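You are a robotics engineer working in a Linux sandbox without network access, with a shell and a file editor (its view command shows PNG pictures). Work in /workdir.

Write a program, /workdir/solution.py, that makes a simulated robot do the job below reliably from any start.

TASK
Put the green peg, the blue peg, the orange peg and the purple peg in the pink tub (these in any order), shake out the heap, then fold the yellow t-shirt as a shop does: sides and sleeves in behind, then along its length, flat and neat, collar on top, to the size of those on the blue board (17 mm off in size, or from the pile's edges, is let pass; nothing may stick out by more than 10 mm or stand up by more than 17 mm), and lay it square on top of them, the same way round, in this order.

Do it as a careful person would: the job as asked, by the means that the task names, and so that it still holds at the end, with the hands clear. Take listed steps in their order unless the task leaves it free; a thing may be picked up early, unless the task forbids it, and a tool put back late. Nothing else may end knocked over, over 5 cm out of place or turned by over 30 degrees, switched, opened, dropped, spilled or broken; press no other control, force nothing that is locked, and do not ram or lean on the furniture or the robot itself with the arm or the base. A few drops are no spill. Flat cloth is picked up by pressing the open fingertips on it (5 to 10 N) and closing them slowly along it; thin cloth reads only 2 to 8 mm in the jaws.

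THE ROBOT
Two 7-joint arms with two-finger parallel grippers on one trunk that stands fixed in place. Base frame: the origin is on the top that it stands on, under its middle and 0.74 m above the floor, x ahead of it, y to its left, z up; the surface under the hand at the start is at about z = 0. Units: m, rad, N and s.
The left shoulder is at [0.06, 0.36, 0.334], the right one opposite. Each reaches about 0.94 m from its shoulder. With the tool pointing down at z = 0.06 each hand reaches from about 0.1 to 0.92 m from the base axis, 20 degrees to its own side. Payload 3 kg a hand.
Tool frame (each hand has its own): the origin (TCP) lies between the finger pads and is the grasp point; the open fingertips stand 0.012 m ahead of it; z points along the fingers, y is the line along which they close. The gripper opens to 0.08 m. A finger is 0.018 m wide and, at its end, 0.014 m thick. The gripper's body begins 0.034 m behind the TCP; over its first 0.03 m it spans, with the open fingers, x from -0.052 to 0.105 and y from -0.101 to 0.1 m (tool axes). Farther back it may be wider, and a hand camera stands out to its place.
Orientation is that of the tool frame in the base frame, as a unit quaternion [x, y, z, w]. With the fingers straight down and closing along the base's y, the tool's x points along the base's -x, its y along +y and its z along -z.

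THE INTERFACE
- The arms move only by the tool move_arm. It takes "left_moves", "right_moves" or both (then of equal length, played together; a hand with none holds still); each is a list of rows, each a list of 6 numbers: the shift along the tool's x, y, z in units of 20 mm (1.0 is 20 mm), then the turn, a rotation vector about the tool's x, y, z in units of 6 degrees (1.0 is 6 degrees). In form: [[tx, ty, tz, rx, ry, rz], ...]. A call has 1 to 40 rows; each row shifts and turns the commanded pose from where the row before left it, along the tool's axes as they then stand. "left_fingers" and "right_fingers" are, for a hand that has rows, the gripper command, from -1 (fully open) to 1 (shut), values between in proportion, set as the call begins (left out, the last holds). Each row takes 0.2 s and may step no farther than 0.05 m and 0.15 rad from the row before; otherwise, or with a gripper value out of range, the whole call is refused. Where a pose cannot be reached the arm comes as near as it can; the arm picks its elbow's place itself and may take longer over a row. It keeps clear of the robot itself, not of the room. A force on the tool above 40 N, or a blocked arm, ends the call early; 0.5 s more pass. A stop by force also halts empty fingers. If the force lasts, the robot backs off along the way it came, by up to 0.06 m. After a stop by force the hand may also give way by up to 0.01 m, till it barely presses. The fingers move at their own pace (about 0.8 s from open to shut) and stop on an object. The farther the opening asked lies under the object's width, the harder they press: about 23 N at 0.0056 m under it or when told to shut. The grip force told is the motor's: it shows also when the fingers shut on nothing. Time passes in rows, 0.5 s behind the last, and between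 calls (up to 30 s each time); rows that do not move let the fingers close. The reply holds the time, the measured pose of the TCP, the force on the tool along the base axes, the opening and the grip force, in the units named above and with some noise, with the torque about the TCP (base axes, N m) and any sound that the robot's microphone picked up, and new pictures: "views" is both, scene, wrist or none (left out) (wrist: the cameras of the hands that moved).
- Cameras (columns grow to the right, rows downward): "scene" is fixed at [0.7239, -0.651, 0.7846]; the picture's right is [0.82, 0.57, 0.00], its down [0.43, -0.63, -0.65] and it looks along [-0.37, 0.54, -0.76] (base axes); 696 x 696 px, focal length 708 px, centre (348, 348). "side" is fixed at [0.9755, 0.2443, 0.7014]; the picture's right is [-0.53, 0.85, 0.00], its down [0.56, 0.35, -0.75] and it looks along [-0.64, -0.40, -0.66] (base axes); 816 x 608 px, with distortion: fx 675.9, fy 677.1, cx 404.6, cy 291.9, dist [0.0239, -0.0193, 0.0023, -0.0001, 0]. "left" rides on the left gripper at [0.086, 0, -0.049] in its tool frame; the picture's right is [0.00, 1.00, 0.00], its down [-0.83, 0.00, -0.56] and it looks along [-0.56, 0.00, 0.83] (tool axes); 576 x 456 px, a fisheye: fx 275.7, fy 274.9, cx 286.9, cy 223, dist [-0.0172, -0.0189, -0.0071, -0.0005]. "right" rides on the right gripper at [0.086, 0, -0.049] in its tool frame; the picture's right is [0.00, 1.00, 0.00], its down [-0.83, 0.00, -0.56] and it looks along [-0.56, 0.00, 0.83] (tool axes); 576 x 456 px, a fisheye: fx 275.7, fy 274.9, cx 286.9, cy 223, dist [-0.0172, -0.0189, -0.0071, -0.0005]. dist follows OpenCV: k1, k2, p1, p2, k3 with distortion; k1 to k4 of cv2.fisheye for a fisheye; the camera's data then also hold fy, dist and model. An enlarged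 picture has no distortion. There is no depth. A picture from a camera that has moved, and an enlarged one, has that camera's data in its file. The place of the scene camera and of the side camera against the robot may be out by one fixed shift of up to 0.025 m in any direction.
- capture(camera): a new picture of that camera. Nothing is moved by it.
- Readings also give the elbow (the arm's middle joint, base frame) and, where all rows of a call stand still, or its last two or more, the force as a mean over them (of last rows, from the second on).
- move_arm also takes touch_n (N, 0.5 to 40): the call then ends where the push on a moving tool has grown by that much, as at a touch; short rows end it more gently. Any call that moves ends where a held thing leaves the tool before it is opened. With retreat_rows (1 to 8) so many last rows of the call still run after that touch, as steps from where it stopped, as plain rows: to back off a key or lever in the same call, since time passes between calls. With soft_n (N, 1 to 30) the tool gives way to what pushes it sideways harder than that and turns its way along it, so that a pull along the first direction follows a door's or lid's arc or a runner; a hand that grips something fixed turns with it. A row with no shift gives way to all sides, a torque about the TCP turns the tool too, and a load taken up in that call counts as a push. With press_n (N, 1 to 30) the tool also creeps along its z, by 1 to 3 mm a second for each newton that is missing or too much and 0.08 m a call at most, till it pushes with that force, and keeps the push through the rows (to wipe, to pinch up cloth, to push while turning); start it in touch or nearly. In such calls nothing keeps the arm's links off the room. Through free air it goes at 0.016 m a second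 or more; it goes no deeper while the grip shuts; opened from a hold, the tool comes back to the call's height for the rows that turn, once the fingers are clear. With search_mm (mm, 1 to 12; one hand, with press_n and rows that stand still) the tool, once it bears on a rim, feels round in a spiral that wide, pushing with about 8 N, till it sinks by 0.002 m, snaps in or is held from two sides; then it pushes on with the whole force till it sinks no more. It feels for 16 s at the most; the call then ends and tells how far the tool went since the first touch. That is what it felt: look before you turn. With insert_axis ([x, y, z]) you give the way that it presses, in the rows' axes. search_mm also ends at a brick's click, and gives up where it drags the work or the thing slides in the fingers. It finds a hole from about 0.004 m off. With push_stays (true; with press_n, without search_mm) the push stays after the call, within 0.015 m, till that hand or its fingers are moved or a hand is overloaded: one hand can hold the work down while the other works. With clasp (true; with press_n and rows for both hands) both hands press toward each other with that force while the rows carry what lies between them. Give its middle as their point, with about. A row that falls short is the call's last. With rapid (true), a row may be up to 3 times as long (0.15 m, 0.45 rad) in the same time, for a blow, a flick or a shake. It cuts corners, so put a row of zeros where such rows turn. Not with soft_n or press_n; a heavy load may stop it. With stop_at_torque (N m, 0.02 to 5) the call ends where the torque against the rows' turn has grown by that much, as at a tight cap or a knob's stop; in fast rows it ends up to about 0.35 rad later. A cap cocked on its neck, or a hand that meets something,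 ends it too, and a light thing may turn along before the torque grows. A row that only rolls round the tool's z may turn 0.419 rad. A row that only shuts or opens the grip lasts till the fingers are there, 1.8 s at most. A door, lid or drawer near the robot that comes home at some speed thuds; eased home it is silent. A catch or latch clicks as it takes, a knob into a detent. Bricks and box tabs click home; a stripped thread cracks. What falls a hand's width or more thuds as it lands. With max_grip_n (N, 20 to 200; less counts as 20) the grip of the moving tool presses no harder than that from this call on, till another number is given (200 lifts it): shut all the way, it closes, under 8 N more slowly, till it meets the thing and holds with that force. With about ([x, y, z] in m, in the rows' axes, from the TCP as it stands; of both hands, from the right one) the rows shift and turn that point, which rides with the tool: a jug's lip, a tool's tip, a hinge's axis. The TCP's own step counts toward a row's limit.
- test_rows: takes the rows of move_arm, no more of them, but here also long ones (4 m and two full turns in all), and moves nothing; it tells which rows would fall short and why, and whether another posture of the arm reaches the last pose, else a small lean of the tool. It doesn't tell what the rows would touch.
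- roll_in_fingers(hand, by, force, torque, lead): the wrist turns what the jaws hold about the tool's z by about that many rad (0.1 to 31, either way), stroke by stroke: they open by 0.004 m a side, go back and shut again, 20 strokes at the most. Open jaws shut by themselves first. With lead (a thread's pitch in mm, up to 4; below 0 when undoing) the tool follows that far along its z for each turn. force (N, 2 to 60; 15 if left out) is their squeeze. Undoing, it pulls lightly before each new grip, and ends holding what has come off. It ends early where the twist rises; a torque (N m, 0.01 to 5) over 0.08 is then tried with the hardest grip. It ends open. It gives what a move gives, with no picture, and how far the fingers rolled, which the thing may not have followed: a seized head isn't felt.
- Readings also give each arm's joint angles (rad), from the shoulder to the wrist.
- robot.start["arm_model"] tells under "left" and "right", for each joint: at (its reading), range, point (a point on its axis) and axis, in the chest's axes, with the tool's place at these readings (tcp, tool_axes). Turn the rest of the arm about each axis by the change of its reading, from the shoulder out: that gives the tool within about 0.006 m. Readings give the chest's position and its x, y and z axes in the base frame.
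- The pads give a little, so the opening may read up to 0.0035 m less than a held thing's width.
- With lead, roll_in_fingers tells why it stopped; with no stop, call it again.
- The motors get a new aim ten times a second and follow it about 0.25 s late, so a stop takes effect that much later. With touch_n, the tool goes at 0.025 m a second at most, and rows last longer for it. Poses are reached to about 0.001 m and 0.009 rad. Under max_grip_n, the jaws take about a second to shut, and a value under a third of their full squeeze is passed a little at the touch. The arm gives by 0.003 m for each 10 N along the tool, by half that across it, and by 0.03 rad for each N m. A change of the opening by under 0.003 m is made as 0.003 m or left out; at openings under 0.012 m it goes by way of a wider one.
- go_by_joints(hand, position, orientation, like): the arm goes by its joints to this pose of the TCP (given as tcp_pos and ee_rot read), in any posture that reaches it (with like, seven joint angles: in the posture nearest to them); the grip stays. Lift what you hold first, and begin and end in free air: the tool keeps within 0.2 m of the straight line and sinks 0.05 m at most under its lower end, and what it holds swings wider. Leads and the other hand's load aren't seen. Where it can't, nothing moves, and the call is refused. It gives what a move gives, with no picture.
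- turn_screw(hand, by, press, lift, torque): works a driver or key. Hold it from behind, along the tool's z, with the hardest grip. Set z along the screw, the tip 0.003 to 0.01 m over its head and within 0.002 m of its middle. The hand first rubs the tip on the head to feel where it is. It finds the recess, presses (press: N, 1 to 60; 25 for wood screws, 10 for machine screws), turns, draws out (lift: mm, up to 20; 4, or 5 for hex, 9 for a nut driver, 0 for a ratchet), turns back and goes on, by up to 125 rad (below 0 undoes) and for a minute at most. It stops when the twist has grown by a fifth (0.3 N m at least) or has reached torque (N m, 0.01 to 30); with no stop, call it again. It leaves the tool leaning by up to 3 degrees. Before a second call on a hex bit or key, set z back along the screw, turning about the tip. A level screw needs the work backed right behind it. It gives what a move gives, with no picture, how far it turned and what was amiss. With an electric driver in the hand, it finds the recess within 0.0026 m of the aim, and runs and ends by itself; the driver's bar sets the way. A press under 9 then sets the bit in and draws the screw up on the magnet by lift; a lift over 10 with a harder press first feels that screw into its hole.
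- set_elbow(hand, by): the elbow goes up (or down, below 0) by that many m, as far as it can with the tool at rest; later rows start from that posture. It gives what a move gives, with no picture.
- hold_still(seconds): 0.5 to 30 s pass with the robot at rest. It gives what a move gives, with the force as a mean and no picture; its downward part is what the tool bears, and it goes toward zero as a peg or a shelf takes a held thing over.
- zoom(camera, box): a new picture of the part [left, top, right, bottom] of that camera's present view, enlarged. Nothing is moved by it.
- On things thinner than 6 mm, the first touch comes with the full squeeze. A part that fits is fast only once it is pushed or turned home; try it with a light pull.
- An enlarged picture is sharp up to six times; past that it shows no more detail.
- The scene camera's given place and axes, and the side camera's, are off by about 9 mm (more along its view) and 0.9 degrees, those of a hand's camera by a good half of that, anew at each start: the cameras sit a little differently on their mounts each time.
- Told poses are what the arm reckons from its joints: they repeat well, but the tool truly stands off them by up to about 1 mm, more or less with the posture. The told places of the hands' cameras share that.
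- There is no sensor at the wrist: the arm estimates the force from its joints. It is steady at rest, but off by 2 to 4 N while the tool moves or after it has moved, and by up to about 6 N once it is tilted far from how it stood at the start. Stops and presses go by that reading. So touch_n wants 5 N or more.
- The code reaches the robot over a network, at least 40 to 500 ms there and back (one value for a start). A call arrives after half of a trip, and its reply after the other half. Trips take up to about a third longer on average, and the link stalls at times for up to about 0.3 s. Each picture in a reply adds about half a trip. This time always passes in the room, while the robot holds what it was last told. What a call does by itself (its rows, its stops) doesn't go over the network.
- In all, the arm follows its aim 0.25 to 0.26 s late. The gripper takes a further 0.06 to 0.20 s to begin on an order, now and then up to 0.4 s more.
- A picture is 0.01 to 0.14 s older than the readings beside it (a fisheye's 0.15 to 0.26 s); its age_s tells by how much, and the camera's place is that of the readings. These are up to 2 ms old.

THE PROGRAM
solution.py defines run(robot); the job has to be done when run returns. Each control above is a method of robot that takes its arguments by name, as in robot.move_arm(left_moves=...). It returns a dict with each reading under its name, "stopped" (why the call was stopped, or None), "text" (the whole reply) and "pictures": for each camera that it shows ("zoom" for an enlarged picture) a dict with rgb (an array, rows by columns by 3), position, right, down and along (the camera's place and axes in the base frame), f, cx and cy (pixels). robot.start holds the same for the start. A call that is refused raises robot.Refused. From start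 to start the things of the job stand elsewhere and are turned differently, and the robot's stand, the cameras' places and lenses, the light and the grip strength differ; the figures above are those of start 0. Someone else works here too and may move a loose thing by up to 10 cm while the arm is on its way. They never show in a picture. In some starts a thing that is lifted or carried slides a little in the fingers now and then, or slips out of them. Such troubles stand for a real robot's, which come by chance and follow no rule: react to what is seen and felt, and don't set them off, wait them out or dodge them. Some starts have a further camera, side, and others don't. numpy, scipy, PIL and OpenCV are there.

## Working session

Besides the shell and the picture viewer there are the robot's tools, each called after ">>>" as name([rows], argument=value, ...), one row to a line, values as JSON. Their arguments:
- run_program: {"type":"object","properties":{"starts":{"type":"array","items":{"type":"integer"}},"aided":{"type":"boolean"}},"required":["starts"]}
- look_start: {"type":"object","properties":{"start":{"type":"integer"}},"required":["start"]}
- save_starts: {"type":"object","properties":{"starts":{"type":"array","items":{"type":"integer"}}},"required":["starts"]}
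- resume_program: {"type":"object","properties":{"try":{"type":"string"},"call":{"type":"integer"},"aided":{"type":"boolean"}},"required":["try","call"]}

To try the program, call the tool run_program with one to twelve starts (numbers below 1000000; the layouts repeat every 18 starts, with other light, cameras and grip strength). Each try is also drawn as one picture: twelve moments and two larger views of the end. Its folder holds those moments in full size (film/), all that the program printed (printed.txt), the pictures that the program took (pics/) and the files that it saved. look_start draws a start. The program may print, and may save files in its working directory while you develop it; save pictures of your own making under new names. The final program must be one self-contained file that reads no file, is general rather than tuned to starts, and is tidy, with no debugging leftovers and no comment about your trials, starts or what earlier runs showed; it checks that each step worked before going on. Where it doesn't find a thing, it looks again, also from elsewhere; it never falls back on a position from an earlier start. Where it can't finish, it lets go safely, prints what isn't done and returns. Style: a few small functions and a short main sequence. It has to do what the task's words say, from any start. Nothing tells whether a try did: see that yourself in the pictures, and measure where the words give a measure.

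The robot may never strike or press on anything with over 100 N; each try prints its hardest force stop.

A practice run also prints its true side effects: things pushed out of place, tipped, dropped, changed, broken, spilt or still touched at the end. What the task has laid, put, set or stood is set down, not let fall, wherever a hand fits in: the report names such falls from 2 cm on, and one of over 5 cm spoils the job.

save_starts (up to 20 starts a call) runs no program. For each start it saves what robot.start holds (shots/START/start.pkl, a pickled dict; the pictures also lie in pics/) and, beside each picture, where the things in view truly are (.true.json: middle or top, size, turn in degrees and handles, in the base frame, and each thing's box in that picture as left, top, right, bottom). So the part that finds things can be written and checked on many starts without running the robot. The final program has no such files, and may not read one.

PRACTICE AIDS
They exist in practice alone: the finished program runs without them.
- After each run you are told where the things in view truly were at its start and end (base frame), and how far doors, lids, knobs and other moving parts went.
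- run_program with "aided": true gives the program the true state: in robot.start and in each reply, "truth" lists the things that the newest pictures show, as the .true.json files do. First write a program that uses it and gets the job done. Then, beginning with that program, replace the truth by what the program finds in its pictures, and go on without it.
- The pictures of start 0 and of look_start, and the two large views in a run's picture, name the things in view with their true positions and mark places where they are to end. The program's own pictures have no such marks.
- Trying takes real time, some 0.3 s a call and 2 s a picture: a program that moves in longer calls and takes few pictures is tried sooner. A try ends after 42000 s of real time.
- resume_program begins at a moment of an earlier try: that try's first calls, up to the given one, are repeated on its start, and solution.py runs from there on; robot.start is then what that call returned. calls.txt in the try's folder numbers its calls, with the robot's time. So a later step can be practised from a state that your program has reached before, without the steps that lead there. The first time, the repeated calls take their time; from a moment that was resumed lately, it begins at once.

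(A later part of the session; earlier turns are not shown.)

>>> run_program(starts=[343,389,355,358,347,344,352,357,359,386,381,356])

```text
start 343: the program ran to its end; ended at 501 s after 179 calls; force stops 0; side effects: none; picture: runs/035_start343/film.png
truly, at the start (base frame, m): green peg middle [0.619, 0.007, 0.009], turned 138.0 degrees; tub top [0.568, -0.321, 0.004], turned 136.0 degrees; blue peg middle [0.549, 0.101, 0.009], turned 73.0 degrees; orange peg middle [0.454, 0.172, 0.009], turned 146.0 degrees; purple peg middle [0.484, -0.02, 0.009], turned 153.0 degrees; yellow t-shirt middle [0.485, -0.524, 0.032], its own corners (two of the hem, then the upper outer ends) [[0.552, -0.481, 0.001], [0.492, -0.523, 0.001], [0.394, -0.46, 0.001], [0.57, -0.565, 0.001]], the middle of its top edge [0.4, -0.544, 0.005], 21% lying open; pink tub middle [0.568, -0.321, 0.028], turned 136.0 degrees; washing basin middle [0.732, -0.226, 0.03], turned 135.0 degrees
truly, at the end (base frame, m): green peg middle [0.551, -0.316, 0.013], turned 94.0 degrees; tub top [0.568, -0.321, 0.004], turned 136.0 degrees; blue peg middle [0.585, -0.32, 0.013], turned 90.0 degrees; orange peg middle [0.567, -0.341, 0.03], turned 179.0 degrees; purple peg middle [0.57, -0.306, 0.03], turned -178.0 degrees; yellow t-shirt middle [0.443, 0.071, 0.026], its own corners (two of the hem, then the upper outer ends) [[0.439, -0.045, 0.01], [0.413, 0.147, 0.002], [0.441, 0.057, 0.011], [0.47, 0.043, 0.026]], the middle of its top edge [0.45, -0.025, 0.026], 18% lying open; pink tub middle [0.568, -0.321, 0.028], turned 136.0 degrees
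truly, parts that move: brown carton right bottom flap turns from 90 (shut) to 0 (open) degrees: -0 at the start, -0 to -0 on the way, -0 at the end; brown carton back bottom flap turns from 90 (shut) to 0 (open) degrees: 0 at the start, 0 to 0 on the way, 0 at the end; brown carton front bottom flap turns from 90 (shut) to 0 (open) degrees: 0 at the start, 0 to 0 on the way, 0 at the end; brown carton left bottom flap turns from 90 (shut) to 0 (open) degrees: 0 at the start, 0 to 0 on the way, 0 at the end
Looking again: a place is out of reach.
Looking again: the cloth isn't in the fingers.
Not done: the job was broken off: the shirt isn't folded and on the pile.
calls 179 real 3236

start 389: the program ran to its end; ended at 426 s after 123 calls; force stops 0; side effects: none; picture: runs/035_start389/film.png
truly, at the start (base frame, m): green peg middle [0.618, 0.0, 0.009], turned 135.0 degrees; tub top [0.564, -0.328, 0.004], turned 144.0 degrees; blue peg middle [0.539, 0.123, 0.009], turned 24.0 degrees; orange peg middle [0.481, -0.003, 0.009], turned -164.0 degrees; purple peg middle [0.523, -0.102, 0.009], turned 113.0 degrees; yellow t-shirt middle [0.49, -0.533, 0.032], its own corners (two of the hem, then the upper outer ends) [[0.514, -0.458, 0.001], [0.495, -0.528, 0.001], [0.38, -0.545, 0.001], [0.581, -0.509, 0.001]], the middle of its top edge [0.439, -0.604, 0.005], 21% lying open; pink tub middle [0.564, -0.328, 0.028], turned 144.0 degrees; washing basin middle [0.726, -0.218, 0.03], turned 136.0 degrees
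truly, at the end (base frame, m): green peg middle [0.547, -0.321, 0.013], turned 95.0 degrees; tub top [0.566, -0.327, 0.004], turned 145.0 degrees; blue peg middle [0.585, -0.317, 0.013], turned 100.0 degrees; orange peg middle [0.574, -0.342, 0.03], turned -170.0 degrees; purple peg middle [0.562, -0.31, 0.03], turned -170.0 degrees; yellow t-shirt middle [0.222, 0.213, 0.063], its own corners (two of the hem, then the upper outer ends) [[0.218, 0.143, 0.057], [0.164, 0.151, 0.052], [0.211, 0.167, 0.054], [0.175, 0.175, 0.069]], the middle of its top edge [0.194, 0.102, 0.051], 29% lying open; pink tub middle [0.566, -0.327, 0.028], turned 145.0 degrees
Done.
calls 123 real 2300

start 355: the program ran to its end; ended at 356 s after 121 calls; force stops 0; side effects: none; picture: runs/035_start355/film.png
truly, at the start (base frame, m): green peg middle [0.635, 0.015, 0.009], turned 168.0 degrees; tub top [0.561, -0.334, 0.004], turned 138.0 degrees; blue peg middle [0.575, 0.07, 0.009], turned 82.0 degrees; orange peg middle [0.48, 0.144, 0.009], turned 126.0 degrees; purple peg middle [0.583, -0.033, 0.009], turned 155.0 degrees; yellow t-shirt middle [0.498, -0.54, 0.032], its own corners (two of the hem, then the upper outer ends) [[0.566, -0.501, 0.001], [0.505, -0.54, 0.001], [0.409, -0.474, 0.001], [0.581, -0.584, 0.001]], the middle of its top edge [0.412, -0.558, 0.005], 21% lying open; pink tub middle [0.561, -0.334, 0.028], turned 138.0 degrees; washing basin middle [0.726, -0.208, 0.03], turned 139.0 degrees; folded white t-shirt middle [0.237, 0.233, 0.039], turned 161.0 degrees
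truly, at the end (base frame, m): green peg middle [0.54, -0.335, 0.013], turned 93.0 degrees; tub top [0.561, -0.334, 0.004], turned 138.0 degrees; blue peg middle [0.576, -0.334, 0.013], turned 93.0 degrees; orange peg middle [0.56, -0.355, 0.03], turned 175.0 degrees; purple peg middle [0.562, -0.317, 0.03], turned 180.0 degrees; yellow t-shirt middle [0.24, 0.242, 0.064], its own corners (two of the hem, then the upper outer ends) [[0.222, 0.177, 0.054], [0.188, 0.18, 0.053], [0.233, 0.209, 0.063], [0.207, 0.216, 0.068]], the middle of its top edge [0.204, 0.13, 0.051], 27% lying open; pink tub middle [0.561, -0.334, 0.028], turned 138.0 degrees
Done.
calls 121 real 2066

start 358: the program ran to its end; ended at 338 s after 123 calls; force stops 0; side effects: none; picture: runs/035_start358/film.png
truly, at the start (base frame, m): green peg middle [0.611, 0.022, 0.009], turned 137.0 degrees; tub top [0.587, -0.328, 0.004], turned 129.0 degrees; blue peg middle [0.546, 0.091, 0.009], turned 153.0 degrees; orange peg middle [0.495, 0.165, 0.009], turned 122.0 degrees; purple peg middle [0.476, -0.064, 0.009], turned 123.0 degrees; yellow t-shirt middle [0.49, -0.551, 0.032], its own corners (two of the hem, then the upper outer ends) [[0.546, -0.494, 0.001], [0.497, -0.549, 0.001], [0.387, -0.511, 0.001], [0.583, -0.57, 0.001]], the middle of its top edge [0.413, -0.591, 0.005], 21% lying open; pink tub middle [0.587, -0.328, 0.028], turned 129.0 degrees; washing basin middle [0.749, -0.178, 0.03], turned 142.0 degrees
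truly, at the end (base frame, m): green peg middle [0.57, -0.321, 0.013], turned 86.0 degrees; tub top [0.587, -0.328, 0.004], turned 129.0 degrees; blue peg middle [0.604, -0.335, 0.013], turned 85.0 degrees; orange peg middle [0.585, -0.349, 0.03], turned 173.0 degrees; purple peg middle [0.592, -0.313, 0.03], turned 173.0 degrees; yellow t-shirt middle [0.245, 0.233, 0.062], its own corners (two of the hem, then the upper outer ends) [[0.232, 0.159, 0.051], [0.202, 0.156, 0.055], [0.213, 0.178, 0.064], [0.202, 0.209, 0.065]], the middle of its top edge [0.205, 0.125, 0.051], 27% lying open; pink tub middle [0.587, -0.328, 0.028], turned 129.0 degrees
Done.
calls 123 real 2118

start 347: the program ran to its end; ended at 362 s after 137 calls; force stops 2, the hardest at 40 N; side effects: none; picture: runs/035_start347/film.png
truly, at the start (base frame, m): green peg middle [0.662, 0.051, 0.009], turned -7.0 degrees; tub top [0.366, -0.13, 0.004], turned 103.0 degrees; blue peg middle [0.653, 0.137, 0.009], turned 80.0 degrees; orange peg middle [0.647, 0.281, 0.009], turned 115.0 degrees; purple peg middle [0.489, 0.083, 0.009], turned 91.0 degrees; yellow t-shirt middle [0.194, -0.167, 0.032], its own corners (two of the hem, then the upper outer ends) [[0.274, -0.162, 0.001], [0.201, -0.17, 0.001], [0.144, -0.068, 0.001], [0.25, -0.244, 0.001]], the middle of its top edge [0.11, -0.145, 0.005], 21% lying open; washing basin middle [0.584, -0.163, 0.03], turned 97.0 degrees; pink tub middle [0.366, -0.13, 0.028], turned 103.0 degrees
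truly, at the end (base frame, m): green peg middle [0.347, -0.12, 0.013], turned 57.0 degrees; tub top [0.366, -0.13, 0.004], turned 103.0 degrees; blue peg middle [0.379, -0.138, 0.013], turned 58.0 degrees; orange peg middle [0.358, -0.145, 0.03], turned 150.0 degrees; purple peg middle [0.374, -0.119, 0.03], turned 148.0 degrees; yellow t-shirt middle [0.414, 0.34, 0.022], its own corners (two of the hem, then the upper outer ends) [[0.428, 0.323, 0.001], [0.44, 0.398, 0.002], [0.411, 0.327, 0.003], [0.366, 0.308, 0.008]], the middle of its top edge [0.317, 0.271, 0.009], 24% lying open; folded white t-shirt middle [0.535, 0.564, 0.039], turned 60.0 degrees; folded red t-shirt middle [0.537, 0.556, 0.018], turned 58.0 degrees; laundry board middle [0.542, 0.561, 0.004], turned 58.0 degrees
Looking again: a move was stopped: stopped in row 27 (left hand): the arm was blocked (arm near the other arm); the commanded pose is now the measured one.
Not done: the job was broken off: a move was stopped: stopped in row 2 (left hand): the force on the tool passed its limit at 40 N (the readings are from after the stop); the commanded pose is now the measured one.
calls 137 real 2156

start 344: the program ran to its end; ended at 394 s after 122 calls; force stops 0; side effects: none; picture: runs/035_start344/film.png
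truly, at the start (base frame, m): green peg middle [0.625, 0.03, 0.009], turned 109.0 degrees; tub top [0.584, -0.331, 0.004], turned 142.0 degrees; blue peg middle [0.423, -0.004, 0.009], turned -14.0 degrees; orange peg middle [0.475, 0.162, 0.009], turned 157.0 degrees; purple peg middle [0.534, -0.005, 0.009], turned 109.0 degrees; yellow t-shirt middle [0.521, -0.531, 0.032], its own corners (two of the hem, then the upper outer ends) [[0.567, -0.466, 0.001], [0.527, -0.528, 0.001], [0.412, -0.508, 0.001], [0.615, -0.536, 0.001]], the middle of its top edge [0.45, -0.583, 0.005], 20% lying open; pink tub middle [0.584, -0.331, 0.028], turned 142.0 degrees
truly, at the end (base frame, m): green peg middle [0.584, -0.315, 0.013], turned -172.0 degrees; tub top [0.584, -0.331, 0.004], turned 142.0 degrees; blue peg middle [0.586, -0.346, 0.013], turned 8.0 degrees; orange peg middle [0.562, -0.337, 0.03], turned 98.0 degrees; purple peg middle [0.599, -0.332, 0.03], turned 97.0 degrees; yellow t-shirt middle [0.238, 0.215, 0.062], its own corners (two of the hem, then the upper outer ends) [[0.206, 0.139, 0.052], [0.152, 0.186, 0.053], [0.208, 0.189, 0.057], [0.185, 0.208, 0.063]], the middle of its top edge [0.144, 0.16, 0.051], 28% lying open; pink tub middle [0.584, -0.331, 0.028], turned 142.0 degrees
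Done.
calls 122 real 2231

start 352: the program ran to its end; ended at 375 s after 115 calls; force stops 0; side effects: none; picture: runs/035_start352/film.png
truly, at the start (base frame, m): green peg middle [0.634, 0.022, 0.009], turned 121.0 degrees; tub top [0.548, -0.318, 0.004], turned 153.0 degrees; blue peg middle [0.563, 0.077, 0.009], turned 146.0 degrees; orange peg middle [0.465, 0.151, 0.009], turned 137.0 degrees; purple peg middle [0.494, -0.081, 0.009], turned 10.0 degrees; yellow t-shirt middle [0.487, -0.534, 0.032], its own corners (two of the hem, then the upper outer ends) [[0.528, -0.466, 0.001], [0.493, -0.53, 0.001], [0.377, -0.518, 0.001], [0.582, -0.532, 0.001]], the middle of its top edge [0.421, -0.59, 0.005], 21% lying open; pink tub middle [0.548, -0.318, 0.028], turned 153.0 degrees; folded white t-shirt middle [0.239, 0.19, 0.039], turned 128.0 degrees; folded red t-shirt middle [0.238, 0.193, 0.018], turned 125.0 degrees; laundry board middle [0.243, 0.19, 0.004], turned 127.0 degrees
truly, at the end (base frame, m): green peg middle [0.526, -0.324, 0.013], turned 108.0 degrees; tub top [0.548, -0.318, 0.004], turned 153.0 degrees; blue peg middle [0.56, -0.311, 0.013], turned 109.0 degrees; orange peg middle [0.552, -0.335, 0.03], turned -162.0 degrees; purple peg middle [0.538, -0.301, 0.03], turned 19.0 degrees; yellow t-shirt middle [0.242, 0.197, 0.063], its own corners (two of the hem, then the upper outer ends) [[0.205, 0.153, 0.054], [0.15, 0.172, 0.054], [0.204, 0.173, 0.062], [0.183, 0.187, 0.066]], the middle of its top edge [0.151, 0.133, 0.051], 28% lying open; pink tub middle [0.548, -0.318, 0.028], turned 153.0 degrees
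Done.
calls 115 real 2218

start 357: the program ran to its end; ended at 369 s after 131 calls; force stops 0; side effects: none; picture: runs/035_start357/film.png
truly, at the start (base frame, m): green peg middle [0.628, 0.001, 0.009], turned 135.0 degrees; tub top [0.558, -0.326, 0.004], turned 143.0 degrees; blue peg middle [0.546, 0.091, 0.009], turned 165.0 degrees; orange peg middle [0.478, 0.146, 0.009], turned 132.0 degrees; purple peg middle [0.473, -0.023, 0.009], turned 51.0 degrees; yellow t-shirt middle [0.518, -0.57, 0.032], its own corners (two of the hem, then the upper outer ends) [[0.545, -0.496, 0.001], [0.524, -0.566, 0.001], [0.407, -0.577, 0.001], [0.611, -0.55, 0.001]], the middle of its top edge [0.464, -0.639, 0.005], 21% lying open; pink tub middle [0.558, -0.326, 0.028], turned 143.0 degrees; washing basin middle [0.795, -0.244, 0.03], turned 145.0 degrees
truly, at the end (base frame, m): green peg middle [0.538, -0.326, 0.013], turned 97.0 degrees; tub top [0.558, -0.326, 0.004], turned 143.0 degrees; blue peg middle [0.578, -0.331, 0.013], turned 98.0 degrees; orange peg middle [0.555, -0.344, 0.03], turned -171.0 degrees; purple peg middle [0.557, -0.312, 0.03], turned 8.0 degrees; yellow t-shirt middle [0.243, 0.225, 0.063], its own corners (two of the hem, then the upper outer ends) [[0.237, 0.148, 0.052], [0.201, 0.155, 0.052], [0.232, 0.19, 0.06], [0.202, 0.204, 0.066]], the middle of its top edge [0.204, 0.113, 0.051], 27% lying open; pink tub middle [0.558, -0.326, 0.028], turned 143.0 degrees
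Done.
calls 131 real 2110

start 359: the program ran to its end; ended at 377 s after 121 calls; force stops 0; side effects: none; picture: runs/035_start359/film.png
truly, at the start (base frame, m): green peg middle [0.629, 0.003, 0.009], turned 139.0 degrees; tub top [0.569, -0.323, 0.004], turned 146.0 degrees; blue peg middle [0.546, 0.092, 0.009], turned 144.0 degrees; orange peg middle [0.473, 0.163, 0.009], turned 125.0 degrees; purple peg middle [0.603, -0.031, 0.009], turned 139.0 degrees; yellow t-shirt middle [0.51, -0.549, 0.032], its own corners (two of the hem, then the upper outer ends) [[0.541, -0.476, 0.001], [0.516, -0.545, 0.001], [0.399, -0.549, 0.001], [0.604, -0.534, 0.001]], the middle of its top edge [0.452, -0.614, 0.005], 21% lying open; pink tub middle [0.569, -0.323, 0.028], turned 146.0 degrees; washing basin middle [0.778, -0.187, 0.03], turned 137.0 degrees
truly, at the end (base frame, m): green peg middle [0.548, -0.32, 0.013], turned 100.0 degrees; tub top [0.569, -0.323, 0.004], turned 146.0 degrees; blue peg middle [0.586, -0.317, 0.013], turned 101.0 degrees; orange peg middle [0.573, -0.342, 0.03], turned -169.0 degrees; purple peg middle [0.568, -0.305, 0.03], turned -169.0 degrees; yellow t-shirt middle [0.204, 0.204, 0.063], its own corners (two of the hem, then the upper outer ends) [[0.142, 0.169, 0.058], [0.116, 0.194, 0.052], [0.183, 0.179, 0.067], [0.162, 0.229, 0.064]], the middle of its top edge [0.096, 0.17, 0.051], 27% lying open; pink tub middle [0.569, -0.323, 0.028], turned 146.0 degrees
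Done.
calls 121 real 2243

start 386: the program ran to its end; ended at 347 s after 125 calls; force stops 0; side effects: none; picture: runs/035_start386/film.png
truly, at the start (base frame, m): green peg middle [0.554, -0.034, 0.009], turned 163.0 degrees; tub top [0.528, -0.419, 0.004], turned 135.0 degrees; blue peg middle [0.456, 0.02, 0.009], turned 153.0 degrees; orange peg middle [0.405, 0.092, 0.009], turned -16.0 degrees; purple peg middle [0.406, -0.145, 0.009], turned 0.0 degrees; yellow t-shirt middle [0.464, -0.606, 0.032], its own corners (two of the hem, then the upper outer ends) [[0.518, -0.548, 0.001], [0.471, -0.604, 0.001], [0.359, -0.569, 0.001], [0.557, -0.623, 0.001]], the middle of its top edge [0.387, -0.648, 0.005], 21% lying open; pink tub middle [0.528, -0.419, 0.028], turned 135.0 degrees; washing basin middle [0.732, -0.313, 0.03], turned 135.0 degrees
truly, at the end (base frame, m): green peg middle [0.524, -0.403, 0.013], turned 180.0 degrees; tub top [0.528, -0.419, 0.004], turned 135.0 degrees; blue peg middle [0.528, -0.435, 0.013], turned 180.0 degrees; orange peg middle [0.512, -0.416, 0.03], turned -89.0 degrees; purple peg middle [0.545, -0.422, 0.03], turned 90.0 degrees; yellow t-shirt middle [0.178, 0.152, 0.063], its own corners (two of the hem, then the upper outer ends) [[0.123, 0.068, 0.058], [0.073, 0.136, 0.053], [0.154, 0.122, 0.063], [0.145, 0.171, 0.068]], the middle of its top edge [0.091, 0.101, 0.051], 26% lying open; pink tub middle [0.528, -0.419, 0.028], turned 135.0 degrees
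Done.
calls 125 real 2067

start 381: the program ran to its end; ended at 412 s after 134 calls; force stops 0; side effects: none; picture: runs/035_start381/film.png
truly, at the start (base frame, m): green peg middle [0.543, -0.052, 0.009], turned 146.0 degrees; tub top [0.489, -0.373, 0.004], turned 153.0 degrees; blue peg middle [0.47, 0.006, 0.009], turned 152.0 degrees; orange peg middle [0.388, 0.094, 0.009], turned 28.0 degrees; purple peg middle [0.477, -0.124, 0.009], turned 151.0 degrees; yellow t-shirt middle [0.453, -0.627, 0.032], its own corners (two of the hem, then the upper outer ends) [[0.504, -0.566, 0.001], [0.46, -0.625, 0.001], [0.347, -0.595, 0.001], [0.546, -0.64, 0.001]], the middle of its top edge [0.378, -0.672, 0.005], 21% lying open; pink tub middle [0.489, -0.373, 0.028], turned 153.0 degrees; washing basin middle [0.679, -0.221, 0.03], turned 135.0 degrees
truly, at the end (base frame, m): green peg middle [0.48, -0.354, 0.013], turned -160.0 degrees; tub top [0.489, -0.373, 0.004], turned 153.0 degrees; blue peg middle [0.493, -0.389, 0.013], turned -162.0 degrees; orange peg middle [0.469, -0.378, 0.03], turned 106.0 degrees; purple peg middle [0.502, -0.368, 0.03], turned 108.0 degrees; yellow t-shirt middle [0.176, 0.163, 0.062], its own corners (two of the hem, then the upper outer ends) [[0.117, 0.098, 0.052], [0.089, 0.137, 0.056], [0.133, 0.171, 0.061], [0.111, 0.162, 0.07]], the middle of its top edge [0.076, 0.116, 0.051], 26% lying open; pink tub middle [0.489, -0.373, 0.028], turned 153.0 degrees
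truly, parts that move: brown carton back wall turns from 90 (shut) to 0 (open) degrees: 178 at the start, 178 to 178 on the way, 178 at the end
Done.
calls 134 real 2582

start 356: the program ran to its end; ended at 570 s after 239 calls; force stops 0; side effects: ts shirt is still touched; picture: runs/035_start356/film.png
truly, at the start (base frame, m): green peg middle [0.536, -0.06, 0.009], turned 125.0 degrees; tub top [0.494, -0.379, 0.004], turned 124.0 degrees; blue peg middle [0.481, 0.031, 0.009], turned 129.0 degrees; orange peg middle [0.395, 0.098, 0.009], turned 151.0 degrees; purple peg middle [0.494, -0.089, 0.009], turned 128.0 degrees; yellow t-shirt middle [0.437, -0.622, 0.032], its own corners (two of the hem, then the upper outer ends) [[0.492, -0.565, 0.001], [0.444, -0.62, 0.001], [0.333, -0.584, 0.001], [0.53, -0.641, 0.001]], the middle of its top edge [0.361, -0.664, 0.005], 21% lying open; pink tub middle [0.494, -0.379, 0.028], turned 124.0 degrees
truly, at the end (base frame, m): green peg middle [0.479, -0.372, 0.013], turned 77.0 degrees; blue peg middle [0.512, -0.381, 0.013], turned 80.0 degrees; orange peg middle [0.492, -0.4, 0.03], turned 167.0 degrees; purple peg middle [0.498, -0.363, 0.03], turned 169.0 degrees; yellow t-shirt middle [0.078, -0.022, 0.028], its own corners (two of the hem, then the upper outer ends) [[0.049, 0.067, 0.004], [0.075, 0.063, 0.026], [0.137, -0.004, 0.003], [0.08, -0.069, 0.025]], the middle of its top edge [0.144, -0.091, 0.007], 23% lying open; folded white t-shirt middle [0.179, 0.181, 0.039], turned 134.0 degrees; folded red t-shirt middle [0.181, 0.181, 0.018], turned 131.0 degrees; laundry board middle [0.183, 0.181, 0.004], turned 133.0 degrees
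Looking again: a place is out of reach.
Looking again: there is no room for the hands.
Looking again: a place is out of reach.
Looking again: a place is out of reach.
Looking again: a place is out of reach.
Looking again: a place is out of reach.
Looking again: a place is out of reach.
Not done: the job was broken off: the shirt isn't folded and on the pile; the table isn't left in order: a place is out of reach.
calls 239 real 4364
```

```bash
cd /workdir; ls; ls dev; ls -d */ | head -50; wc -l src/*; cat dev/mk.sh; cat dev/sl.sh
```

```text
__pycache__
dev
pics
runs
shots
solution.py
src
start0
cal.py
chroma.py
colstat.py
dry.py
e2.py
e3.py
e4.py
e5.py
e6.py
e7.py
e8.py
ed.py
emb.py
fake.py
fk7.py
geo.pkl
geo.py
geo2.py
lab0.py
lay.py
lib0.py
lib1.py
log.py
looks.py
maps.py
mk.sh
o1.txt
o2.txt
o3.txt
p.out
r0.py
r1.py
r2.py
r3.py
r4.py
r5.py
sheet.py
sl.sh
src_v10
src_v11
src_v12
src_v13
src_v14
src_v15
src_v4
src_v5
src_v6
src_v7
src_v8
src_v9
t_5.py
t_ap.py
t_arm.py
t_cal.py
t_cal2.py
t_cr.py
t_d.py
t_d2.py
t_d3.py
t_d4.py
t_d5.py
t_d6.py
t_emb.py
t_end.py
t_fin.py
t_fit.py
t_fit2.py
t_fit3.py
t_fold.py
t_gen.py
t_geo.py
t_h.py
t_hor.py
t_hor2.py
t_hor3.py
t_lay.py
t_looks.py
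t_map.py
t_new.py
t_or.py
t_pat.py
t_pinch.py
t_plan.py
t_res.py
t_site.py
t_st.py
t_stack.py
t_step.py
t_strip.py
t_tab.py
t_tmp.py
t_tw.py
t_tw2.py
t_x.py
use.py
v
x1.py
x10.py
x2.py
x20.py
x21.py
x22.py
x3.py
x4.py
x5.py
x6.py
x7.py
x8.py
x9.py
__pycache__/
dev/
pics/
runs/
shots/
src/
start0/
  312 src/p1_core.py
  140 src/p2_eyes.py
  114 src/p3_things.py
  173 src/p4_work.py
  115 src/p5_pegs.py
  502 src/p6_cloth.py
 1356 total
#!/bin/bash
# mk.sh [dev files...] : build solution.py
cd /workdir; cat src/p[0-9]_*.py > solution.py; for f in "$@"; do cat dev/$f.py >> solution.py; done; python3 -m py_compile solution.py && wc -l solution.py
#!/bin/bash
# sl.sh run [from-pattern] : compact log
f=/workdir/runs/$1/log.txt; l=$(grep -n "${2:-.}" $f | head -1 | cut -d: -f1)
tail -n +$l $f | grep -v "it has an f\|every row\| zoom " | sed 's/ el\[[^]]*\]//g; s/move_arm //; s/, 0\./,./g; s/\[0\./[./g; s/, -0\./,-./g; s/ real=[0-9]*//; s/\/play//; s/, /,/g' | awk '!(/SHIRT/ && $0==prev){print} /SHIRT/{prev=$0}'
```

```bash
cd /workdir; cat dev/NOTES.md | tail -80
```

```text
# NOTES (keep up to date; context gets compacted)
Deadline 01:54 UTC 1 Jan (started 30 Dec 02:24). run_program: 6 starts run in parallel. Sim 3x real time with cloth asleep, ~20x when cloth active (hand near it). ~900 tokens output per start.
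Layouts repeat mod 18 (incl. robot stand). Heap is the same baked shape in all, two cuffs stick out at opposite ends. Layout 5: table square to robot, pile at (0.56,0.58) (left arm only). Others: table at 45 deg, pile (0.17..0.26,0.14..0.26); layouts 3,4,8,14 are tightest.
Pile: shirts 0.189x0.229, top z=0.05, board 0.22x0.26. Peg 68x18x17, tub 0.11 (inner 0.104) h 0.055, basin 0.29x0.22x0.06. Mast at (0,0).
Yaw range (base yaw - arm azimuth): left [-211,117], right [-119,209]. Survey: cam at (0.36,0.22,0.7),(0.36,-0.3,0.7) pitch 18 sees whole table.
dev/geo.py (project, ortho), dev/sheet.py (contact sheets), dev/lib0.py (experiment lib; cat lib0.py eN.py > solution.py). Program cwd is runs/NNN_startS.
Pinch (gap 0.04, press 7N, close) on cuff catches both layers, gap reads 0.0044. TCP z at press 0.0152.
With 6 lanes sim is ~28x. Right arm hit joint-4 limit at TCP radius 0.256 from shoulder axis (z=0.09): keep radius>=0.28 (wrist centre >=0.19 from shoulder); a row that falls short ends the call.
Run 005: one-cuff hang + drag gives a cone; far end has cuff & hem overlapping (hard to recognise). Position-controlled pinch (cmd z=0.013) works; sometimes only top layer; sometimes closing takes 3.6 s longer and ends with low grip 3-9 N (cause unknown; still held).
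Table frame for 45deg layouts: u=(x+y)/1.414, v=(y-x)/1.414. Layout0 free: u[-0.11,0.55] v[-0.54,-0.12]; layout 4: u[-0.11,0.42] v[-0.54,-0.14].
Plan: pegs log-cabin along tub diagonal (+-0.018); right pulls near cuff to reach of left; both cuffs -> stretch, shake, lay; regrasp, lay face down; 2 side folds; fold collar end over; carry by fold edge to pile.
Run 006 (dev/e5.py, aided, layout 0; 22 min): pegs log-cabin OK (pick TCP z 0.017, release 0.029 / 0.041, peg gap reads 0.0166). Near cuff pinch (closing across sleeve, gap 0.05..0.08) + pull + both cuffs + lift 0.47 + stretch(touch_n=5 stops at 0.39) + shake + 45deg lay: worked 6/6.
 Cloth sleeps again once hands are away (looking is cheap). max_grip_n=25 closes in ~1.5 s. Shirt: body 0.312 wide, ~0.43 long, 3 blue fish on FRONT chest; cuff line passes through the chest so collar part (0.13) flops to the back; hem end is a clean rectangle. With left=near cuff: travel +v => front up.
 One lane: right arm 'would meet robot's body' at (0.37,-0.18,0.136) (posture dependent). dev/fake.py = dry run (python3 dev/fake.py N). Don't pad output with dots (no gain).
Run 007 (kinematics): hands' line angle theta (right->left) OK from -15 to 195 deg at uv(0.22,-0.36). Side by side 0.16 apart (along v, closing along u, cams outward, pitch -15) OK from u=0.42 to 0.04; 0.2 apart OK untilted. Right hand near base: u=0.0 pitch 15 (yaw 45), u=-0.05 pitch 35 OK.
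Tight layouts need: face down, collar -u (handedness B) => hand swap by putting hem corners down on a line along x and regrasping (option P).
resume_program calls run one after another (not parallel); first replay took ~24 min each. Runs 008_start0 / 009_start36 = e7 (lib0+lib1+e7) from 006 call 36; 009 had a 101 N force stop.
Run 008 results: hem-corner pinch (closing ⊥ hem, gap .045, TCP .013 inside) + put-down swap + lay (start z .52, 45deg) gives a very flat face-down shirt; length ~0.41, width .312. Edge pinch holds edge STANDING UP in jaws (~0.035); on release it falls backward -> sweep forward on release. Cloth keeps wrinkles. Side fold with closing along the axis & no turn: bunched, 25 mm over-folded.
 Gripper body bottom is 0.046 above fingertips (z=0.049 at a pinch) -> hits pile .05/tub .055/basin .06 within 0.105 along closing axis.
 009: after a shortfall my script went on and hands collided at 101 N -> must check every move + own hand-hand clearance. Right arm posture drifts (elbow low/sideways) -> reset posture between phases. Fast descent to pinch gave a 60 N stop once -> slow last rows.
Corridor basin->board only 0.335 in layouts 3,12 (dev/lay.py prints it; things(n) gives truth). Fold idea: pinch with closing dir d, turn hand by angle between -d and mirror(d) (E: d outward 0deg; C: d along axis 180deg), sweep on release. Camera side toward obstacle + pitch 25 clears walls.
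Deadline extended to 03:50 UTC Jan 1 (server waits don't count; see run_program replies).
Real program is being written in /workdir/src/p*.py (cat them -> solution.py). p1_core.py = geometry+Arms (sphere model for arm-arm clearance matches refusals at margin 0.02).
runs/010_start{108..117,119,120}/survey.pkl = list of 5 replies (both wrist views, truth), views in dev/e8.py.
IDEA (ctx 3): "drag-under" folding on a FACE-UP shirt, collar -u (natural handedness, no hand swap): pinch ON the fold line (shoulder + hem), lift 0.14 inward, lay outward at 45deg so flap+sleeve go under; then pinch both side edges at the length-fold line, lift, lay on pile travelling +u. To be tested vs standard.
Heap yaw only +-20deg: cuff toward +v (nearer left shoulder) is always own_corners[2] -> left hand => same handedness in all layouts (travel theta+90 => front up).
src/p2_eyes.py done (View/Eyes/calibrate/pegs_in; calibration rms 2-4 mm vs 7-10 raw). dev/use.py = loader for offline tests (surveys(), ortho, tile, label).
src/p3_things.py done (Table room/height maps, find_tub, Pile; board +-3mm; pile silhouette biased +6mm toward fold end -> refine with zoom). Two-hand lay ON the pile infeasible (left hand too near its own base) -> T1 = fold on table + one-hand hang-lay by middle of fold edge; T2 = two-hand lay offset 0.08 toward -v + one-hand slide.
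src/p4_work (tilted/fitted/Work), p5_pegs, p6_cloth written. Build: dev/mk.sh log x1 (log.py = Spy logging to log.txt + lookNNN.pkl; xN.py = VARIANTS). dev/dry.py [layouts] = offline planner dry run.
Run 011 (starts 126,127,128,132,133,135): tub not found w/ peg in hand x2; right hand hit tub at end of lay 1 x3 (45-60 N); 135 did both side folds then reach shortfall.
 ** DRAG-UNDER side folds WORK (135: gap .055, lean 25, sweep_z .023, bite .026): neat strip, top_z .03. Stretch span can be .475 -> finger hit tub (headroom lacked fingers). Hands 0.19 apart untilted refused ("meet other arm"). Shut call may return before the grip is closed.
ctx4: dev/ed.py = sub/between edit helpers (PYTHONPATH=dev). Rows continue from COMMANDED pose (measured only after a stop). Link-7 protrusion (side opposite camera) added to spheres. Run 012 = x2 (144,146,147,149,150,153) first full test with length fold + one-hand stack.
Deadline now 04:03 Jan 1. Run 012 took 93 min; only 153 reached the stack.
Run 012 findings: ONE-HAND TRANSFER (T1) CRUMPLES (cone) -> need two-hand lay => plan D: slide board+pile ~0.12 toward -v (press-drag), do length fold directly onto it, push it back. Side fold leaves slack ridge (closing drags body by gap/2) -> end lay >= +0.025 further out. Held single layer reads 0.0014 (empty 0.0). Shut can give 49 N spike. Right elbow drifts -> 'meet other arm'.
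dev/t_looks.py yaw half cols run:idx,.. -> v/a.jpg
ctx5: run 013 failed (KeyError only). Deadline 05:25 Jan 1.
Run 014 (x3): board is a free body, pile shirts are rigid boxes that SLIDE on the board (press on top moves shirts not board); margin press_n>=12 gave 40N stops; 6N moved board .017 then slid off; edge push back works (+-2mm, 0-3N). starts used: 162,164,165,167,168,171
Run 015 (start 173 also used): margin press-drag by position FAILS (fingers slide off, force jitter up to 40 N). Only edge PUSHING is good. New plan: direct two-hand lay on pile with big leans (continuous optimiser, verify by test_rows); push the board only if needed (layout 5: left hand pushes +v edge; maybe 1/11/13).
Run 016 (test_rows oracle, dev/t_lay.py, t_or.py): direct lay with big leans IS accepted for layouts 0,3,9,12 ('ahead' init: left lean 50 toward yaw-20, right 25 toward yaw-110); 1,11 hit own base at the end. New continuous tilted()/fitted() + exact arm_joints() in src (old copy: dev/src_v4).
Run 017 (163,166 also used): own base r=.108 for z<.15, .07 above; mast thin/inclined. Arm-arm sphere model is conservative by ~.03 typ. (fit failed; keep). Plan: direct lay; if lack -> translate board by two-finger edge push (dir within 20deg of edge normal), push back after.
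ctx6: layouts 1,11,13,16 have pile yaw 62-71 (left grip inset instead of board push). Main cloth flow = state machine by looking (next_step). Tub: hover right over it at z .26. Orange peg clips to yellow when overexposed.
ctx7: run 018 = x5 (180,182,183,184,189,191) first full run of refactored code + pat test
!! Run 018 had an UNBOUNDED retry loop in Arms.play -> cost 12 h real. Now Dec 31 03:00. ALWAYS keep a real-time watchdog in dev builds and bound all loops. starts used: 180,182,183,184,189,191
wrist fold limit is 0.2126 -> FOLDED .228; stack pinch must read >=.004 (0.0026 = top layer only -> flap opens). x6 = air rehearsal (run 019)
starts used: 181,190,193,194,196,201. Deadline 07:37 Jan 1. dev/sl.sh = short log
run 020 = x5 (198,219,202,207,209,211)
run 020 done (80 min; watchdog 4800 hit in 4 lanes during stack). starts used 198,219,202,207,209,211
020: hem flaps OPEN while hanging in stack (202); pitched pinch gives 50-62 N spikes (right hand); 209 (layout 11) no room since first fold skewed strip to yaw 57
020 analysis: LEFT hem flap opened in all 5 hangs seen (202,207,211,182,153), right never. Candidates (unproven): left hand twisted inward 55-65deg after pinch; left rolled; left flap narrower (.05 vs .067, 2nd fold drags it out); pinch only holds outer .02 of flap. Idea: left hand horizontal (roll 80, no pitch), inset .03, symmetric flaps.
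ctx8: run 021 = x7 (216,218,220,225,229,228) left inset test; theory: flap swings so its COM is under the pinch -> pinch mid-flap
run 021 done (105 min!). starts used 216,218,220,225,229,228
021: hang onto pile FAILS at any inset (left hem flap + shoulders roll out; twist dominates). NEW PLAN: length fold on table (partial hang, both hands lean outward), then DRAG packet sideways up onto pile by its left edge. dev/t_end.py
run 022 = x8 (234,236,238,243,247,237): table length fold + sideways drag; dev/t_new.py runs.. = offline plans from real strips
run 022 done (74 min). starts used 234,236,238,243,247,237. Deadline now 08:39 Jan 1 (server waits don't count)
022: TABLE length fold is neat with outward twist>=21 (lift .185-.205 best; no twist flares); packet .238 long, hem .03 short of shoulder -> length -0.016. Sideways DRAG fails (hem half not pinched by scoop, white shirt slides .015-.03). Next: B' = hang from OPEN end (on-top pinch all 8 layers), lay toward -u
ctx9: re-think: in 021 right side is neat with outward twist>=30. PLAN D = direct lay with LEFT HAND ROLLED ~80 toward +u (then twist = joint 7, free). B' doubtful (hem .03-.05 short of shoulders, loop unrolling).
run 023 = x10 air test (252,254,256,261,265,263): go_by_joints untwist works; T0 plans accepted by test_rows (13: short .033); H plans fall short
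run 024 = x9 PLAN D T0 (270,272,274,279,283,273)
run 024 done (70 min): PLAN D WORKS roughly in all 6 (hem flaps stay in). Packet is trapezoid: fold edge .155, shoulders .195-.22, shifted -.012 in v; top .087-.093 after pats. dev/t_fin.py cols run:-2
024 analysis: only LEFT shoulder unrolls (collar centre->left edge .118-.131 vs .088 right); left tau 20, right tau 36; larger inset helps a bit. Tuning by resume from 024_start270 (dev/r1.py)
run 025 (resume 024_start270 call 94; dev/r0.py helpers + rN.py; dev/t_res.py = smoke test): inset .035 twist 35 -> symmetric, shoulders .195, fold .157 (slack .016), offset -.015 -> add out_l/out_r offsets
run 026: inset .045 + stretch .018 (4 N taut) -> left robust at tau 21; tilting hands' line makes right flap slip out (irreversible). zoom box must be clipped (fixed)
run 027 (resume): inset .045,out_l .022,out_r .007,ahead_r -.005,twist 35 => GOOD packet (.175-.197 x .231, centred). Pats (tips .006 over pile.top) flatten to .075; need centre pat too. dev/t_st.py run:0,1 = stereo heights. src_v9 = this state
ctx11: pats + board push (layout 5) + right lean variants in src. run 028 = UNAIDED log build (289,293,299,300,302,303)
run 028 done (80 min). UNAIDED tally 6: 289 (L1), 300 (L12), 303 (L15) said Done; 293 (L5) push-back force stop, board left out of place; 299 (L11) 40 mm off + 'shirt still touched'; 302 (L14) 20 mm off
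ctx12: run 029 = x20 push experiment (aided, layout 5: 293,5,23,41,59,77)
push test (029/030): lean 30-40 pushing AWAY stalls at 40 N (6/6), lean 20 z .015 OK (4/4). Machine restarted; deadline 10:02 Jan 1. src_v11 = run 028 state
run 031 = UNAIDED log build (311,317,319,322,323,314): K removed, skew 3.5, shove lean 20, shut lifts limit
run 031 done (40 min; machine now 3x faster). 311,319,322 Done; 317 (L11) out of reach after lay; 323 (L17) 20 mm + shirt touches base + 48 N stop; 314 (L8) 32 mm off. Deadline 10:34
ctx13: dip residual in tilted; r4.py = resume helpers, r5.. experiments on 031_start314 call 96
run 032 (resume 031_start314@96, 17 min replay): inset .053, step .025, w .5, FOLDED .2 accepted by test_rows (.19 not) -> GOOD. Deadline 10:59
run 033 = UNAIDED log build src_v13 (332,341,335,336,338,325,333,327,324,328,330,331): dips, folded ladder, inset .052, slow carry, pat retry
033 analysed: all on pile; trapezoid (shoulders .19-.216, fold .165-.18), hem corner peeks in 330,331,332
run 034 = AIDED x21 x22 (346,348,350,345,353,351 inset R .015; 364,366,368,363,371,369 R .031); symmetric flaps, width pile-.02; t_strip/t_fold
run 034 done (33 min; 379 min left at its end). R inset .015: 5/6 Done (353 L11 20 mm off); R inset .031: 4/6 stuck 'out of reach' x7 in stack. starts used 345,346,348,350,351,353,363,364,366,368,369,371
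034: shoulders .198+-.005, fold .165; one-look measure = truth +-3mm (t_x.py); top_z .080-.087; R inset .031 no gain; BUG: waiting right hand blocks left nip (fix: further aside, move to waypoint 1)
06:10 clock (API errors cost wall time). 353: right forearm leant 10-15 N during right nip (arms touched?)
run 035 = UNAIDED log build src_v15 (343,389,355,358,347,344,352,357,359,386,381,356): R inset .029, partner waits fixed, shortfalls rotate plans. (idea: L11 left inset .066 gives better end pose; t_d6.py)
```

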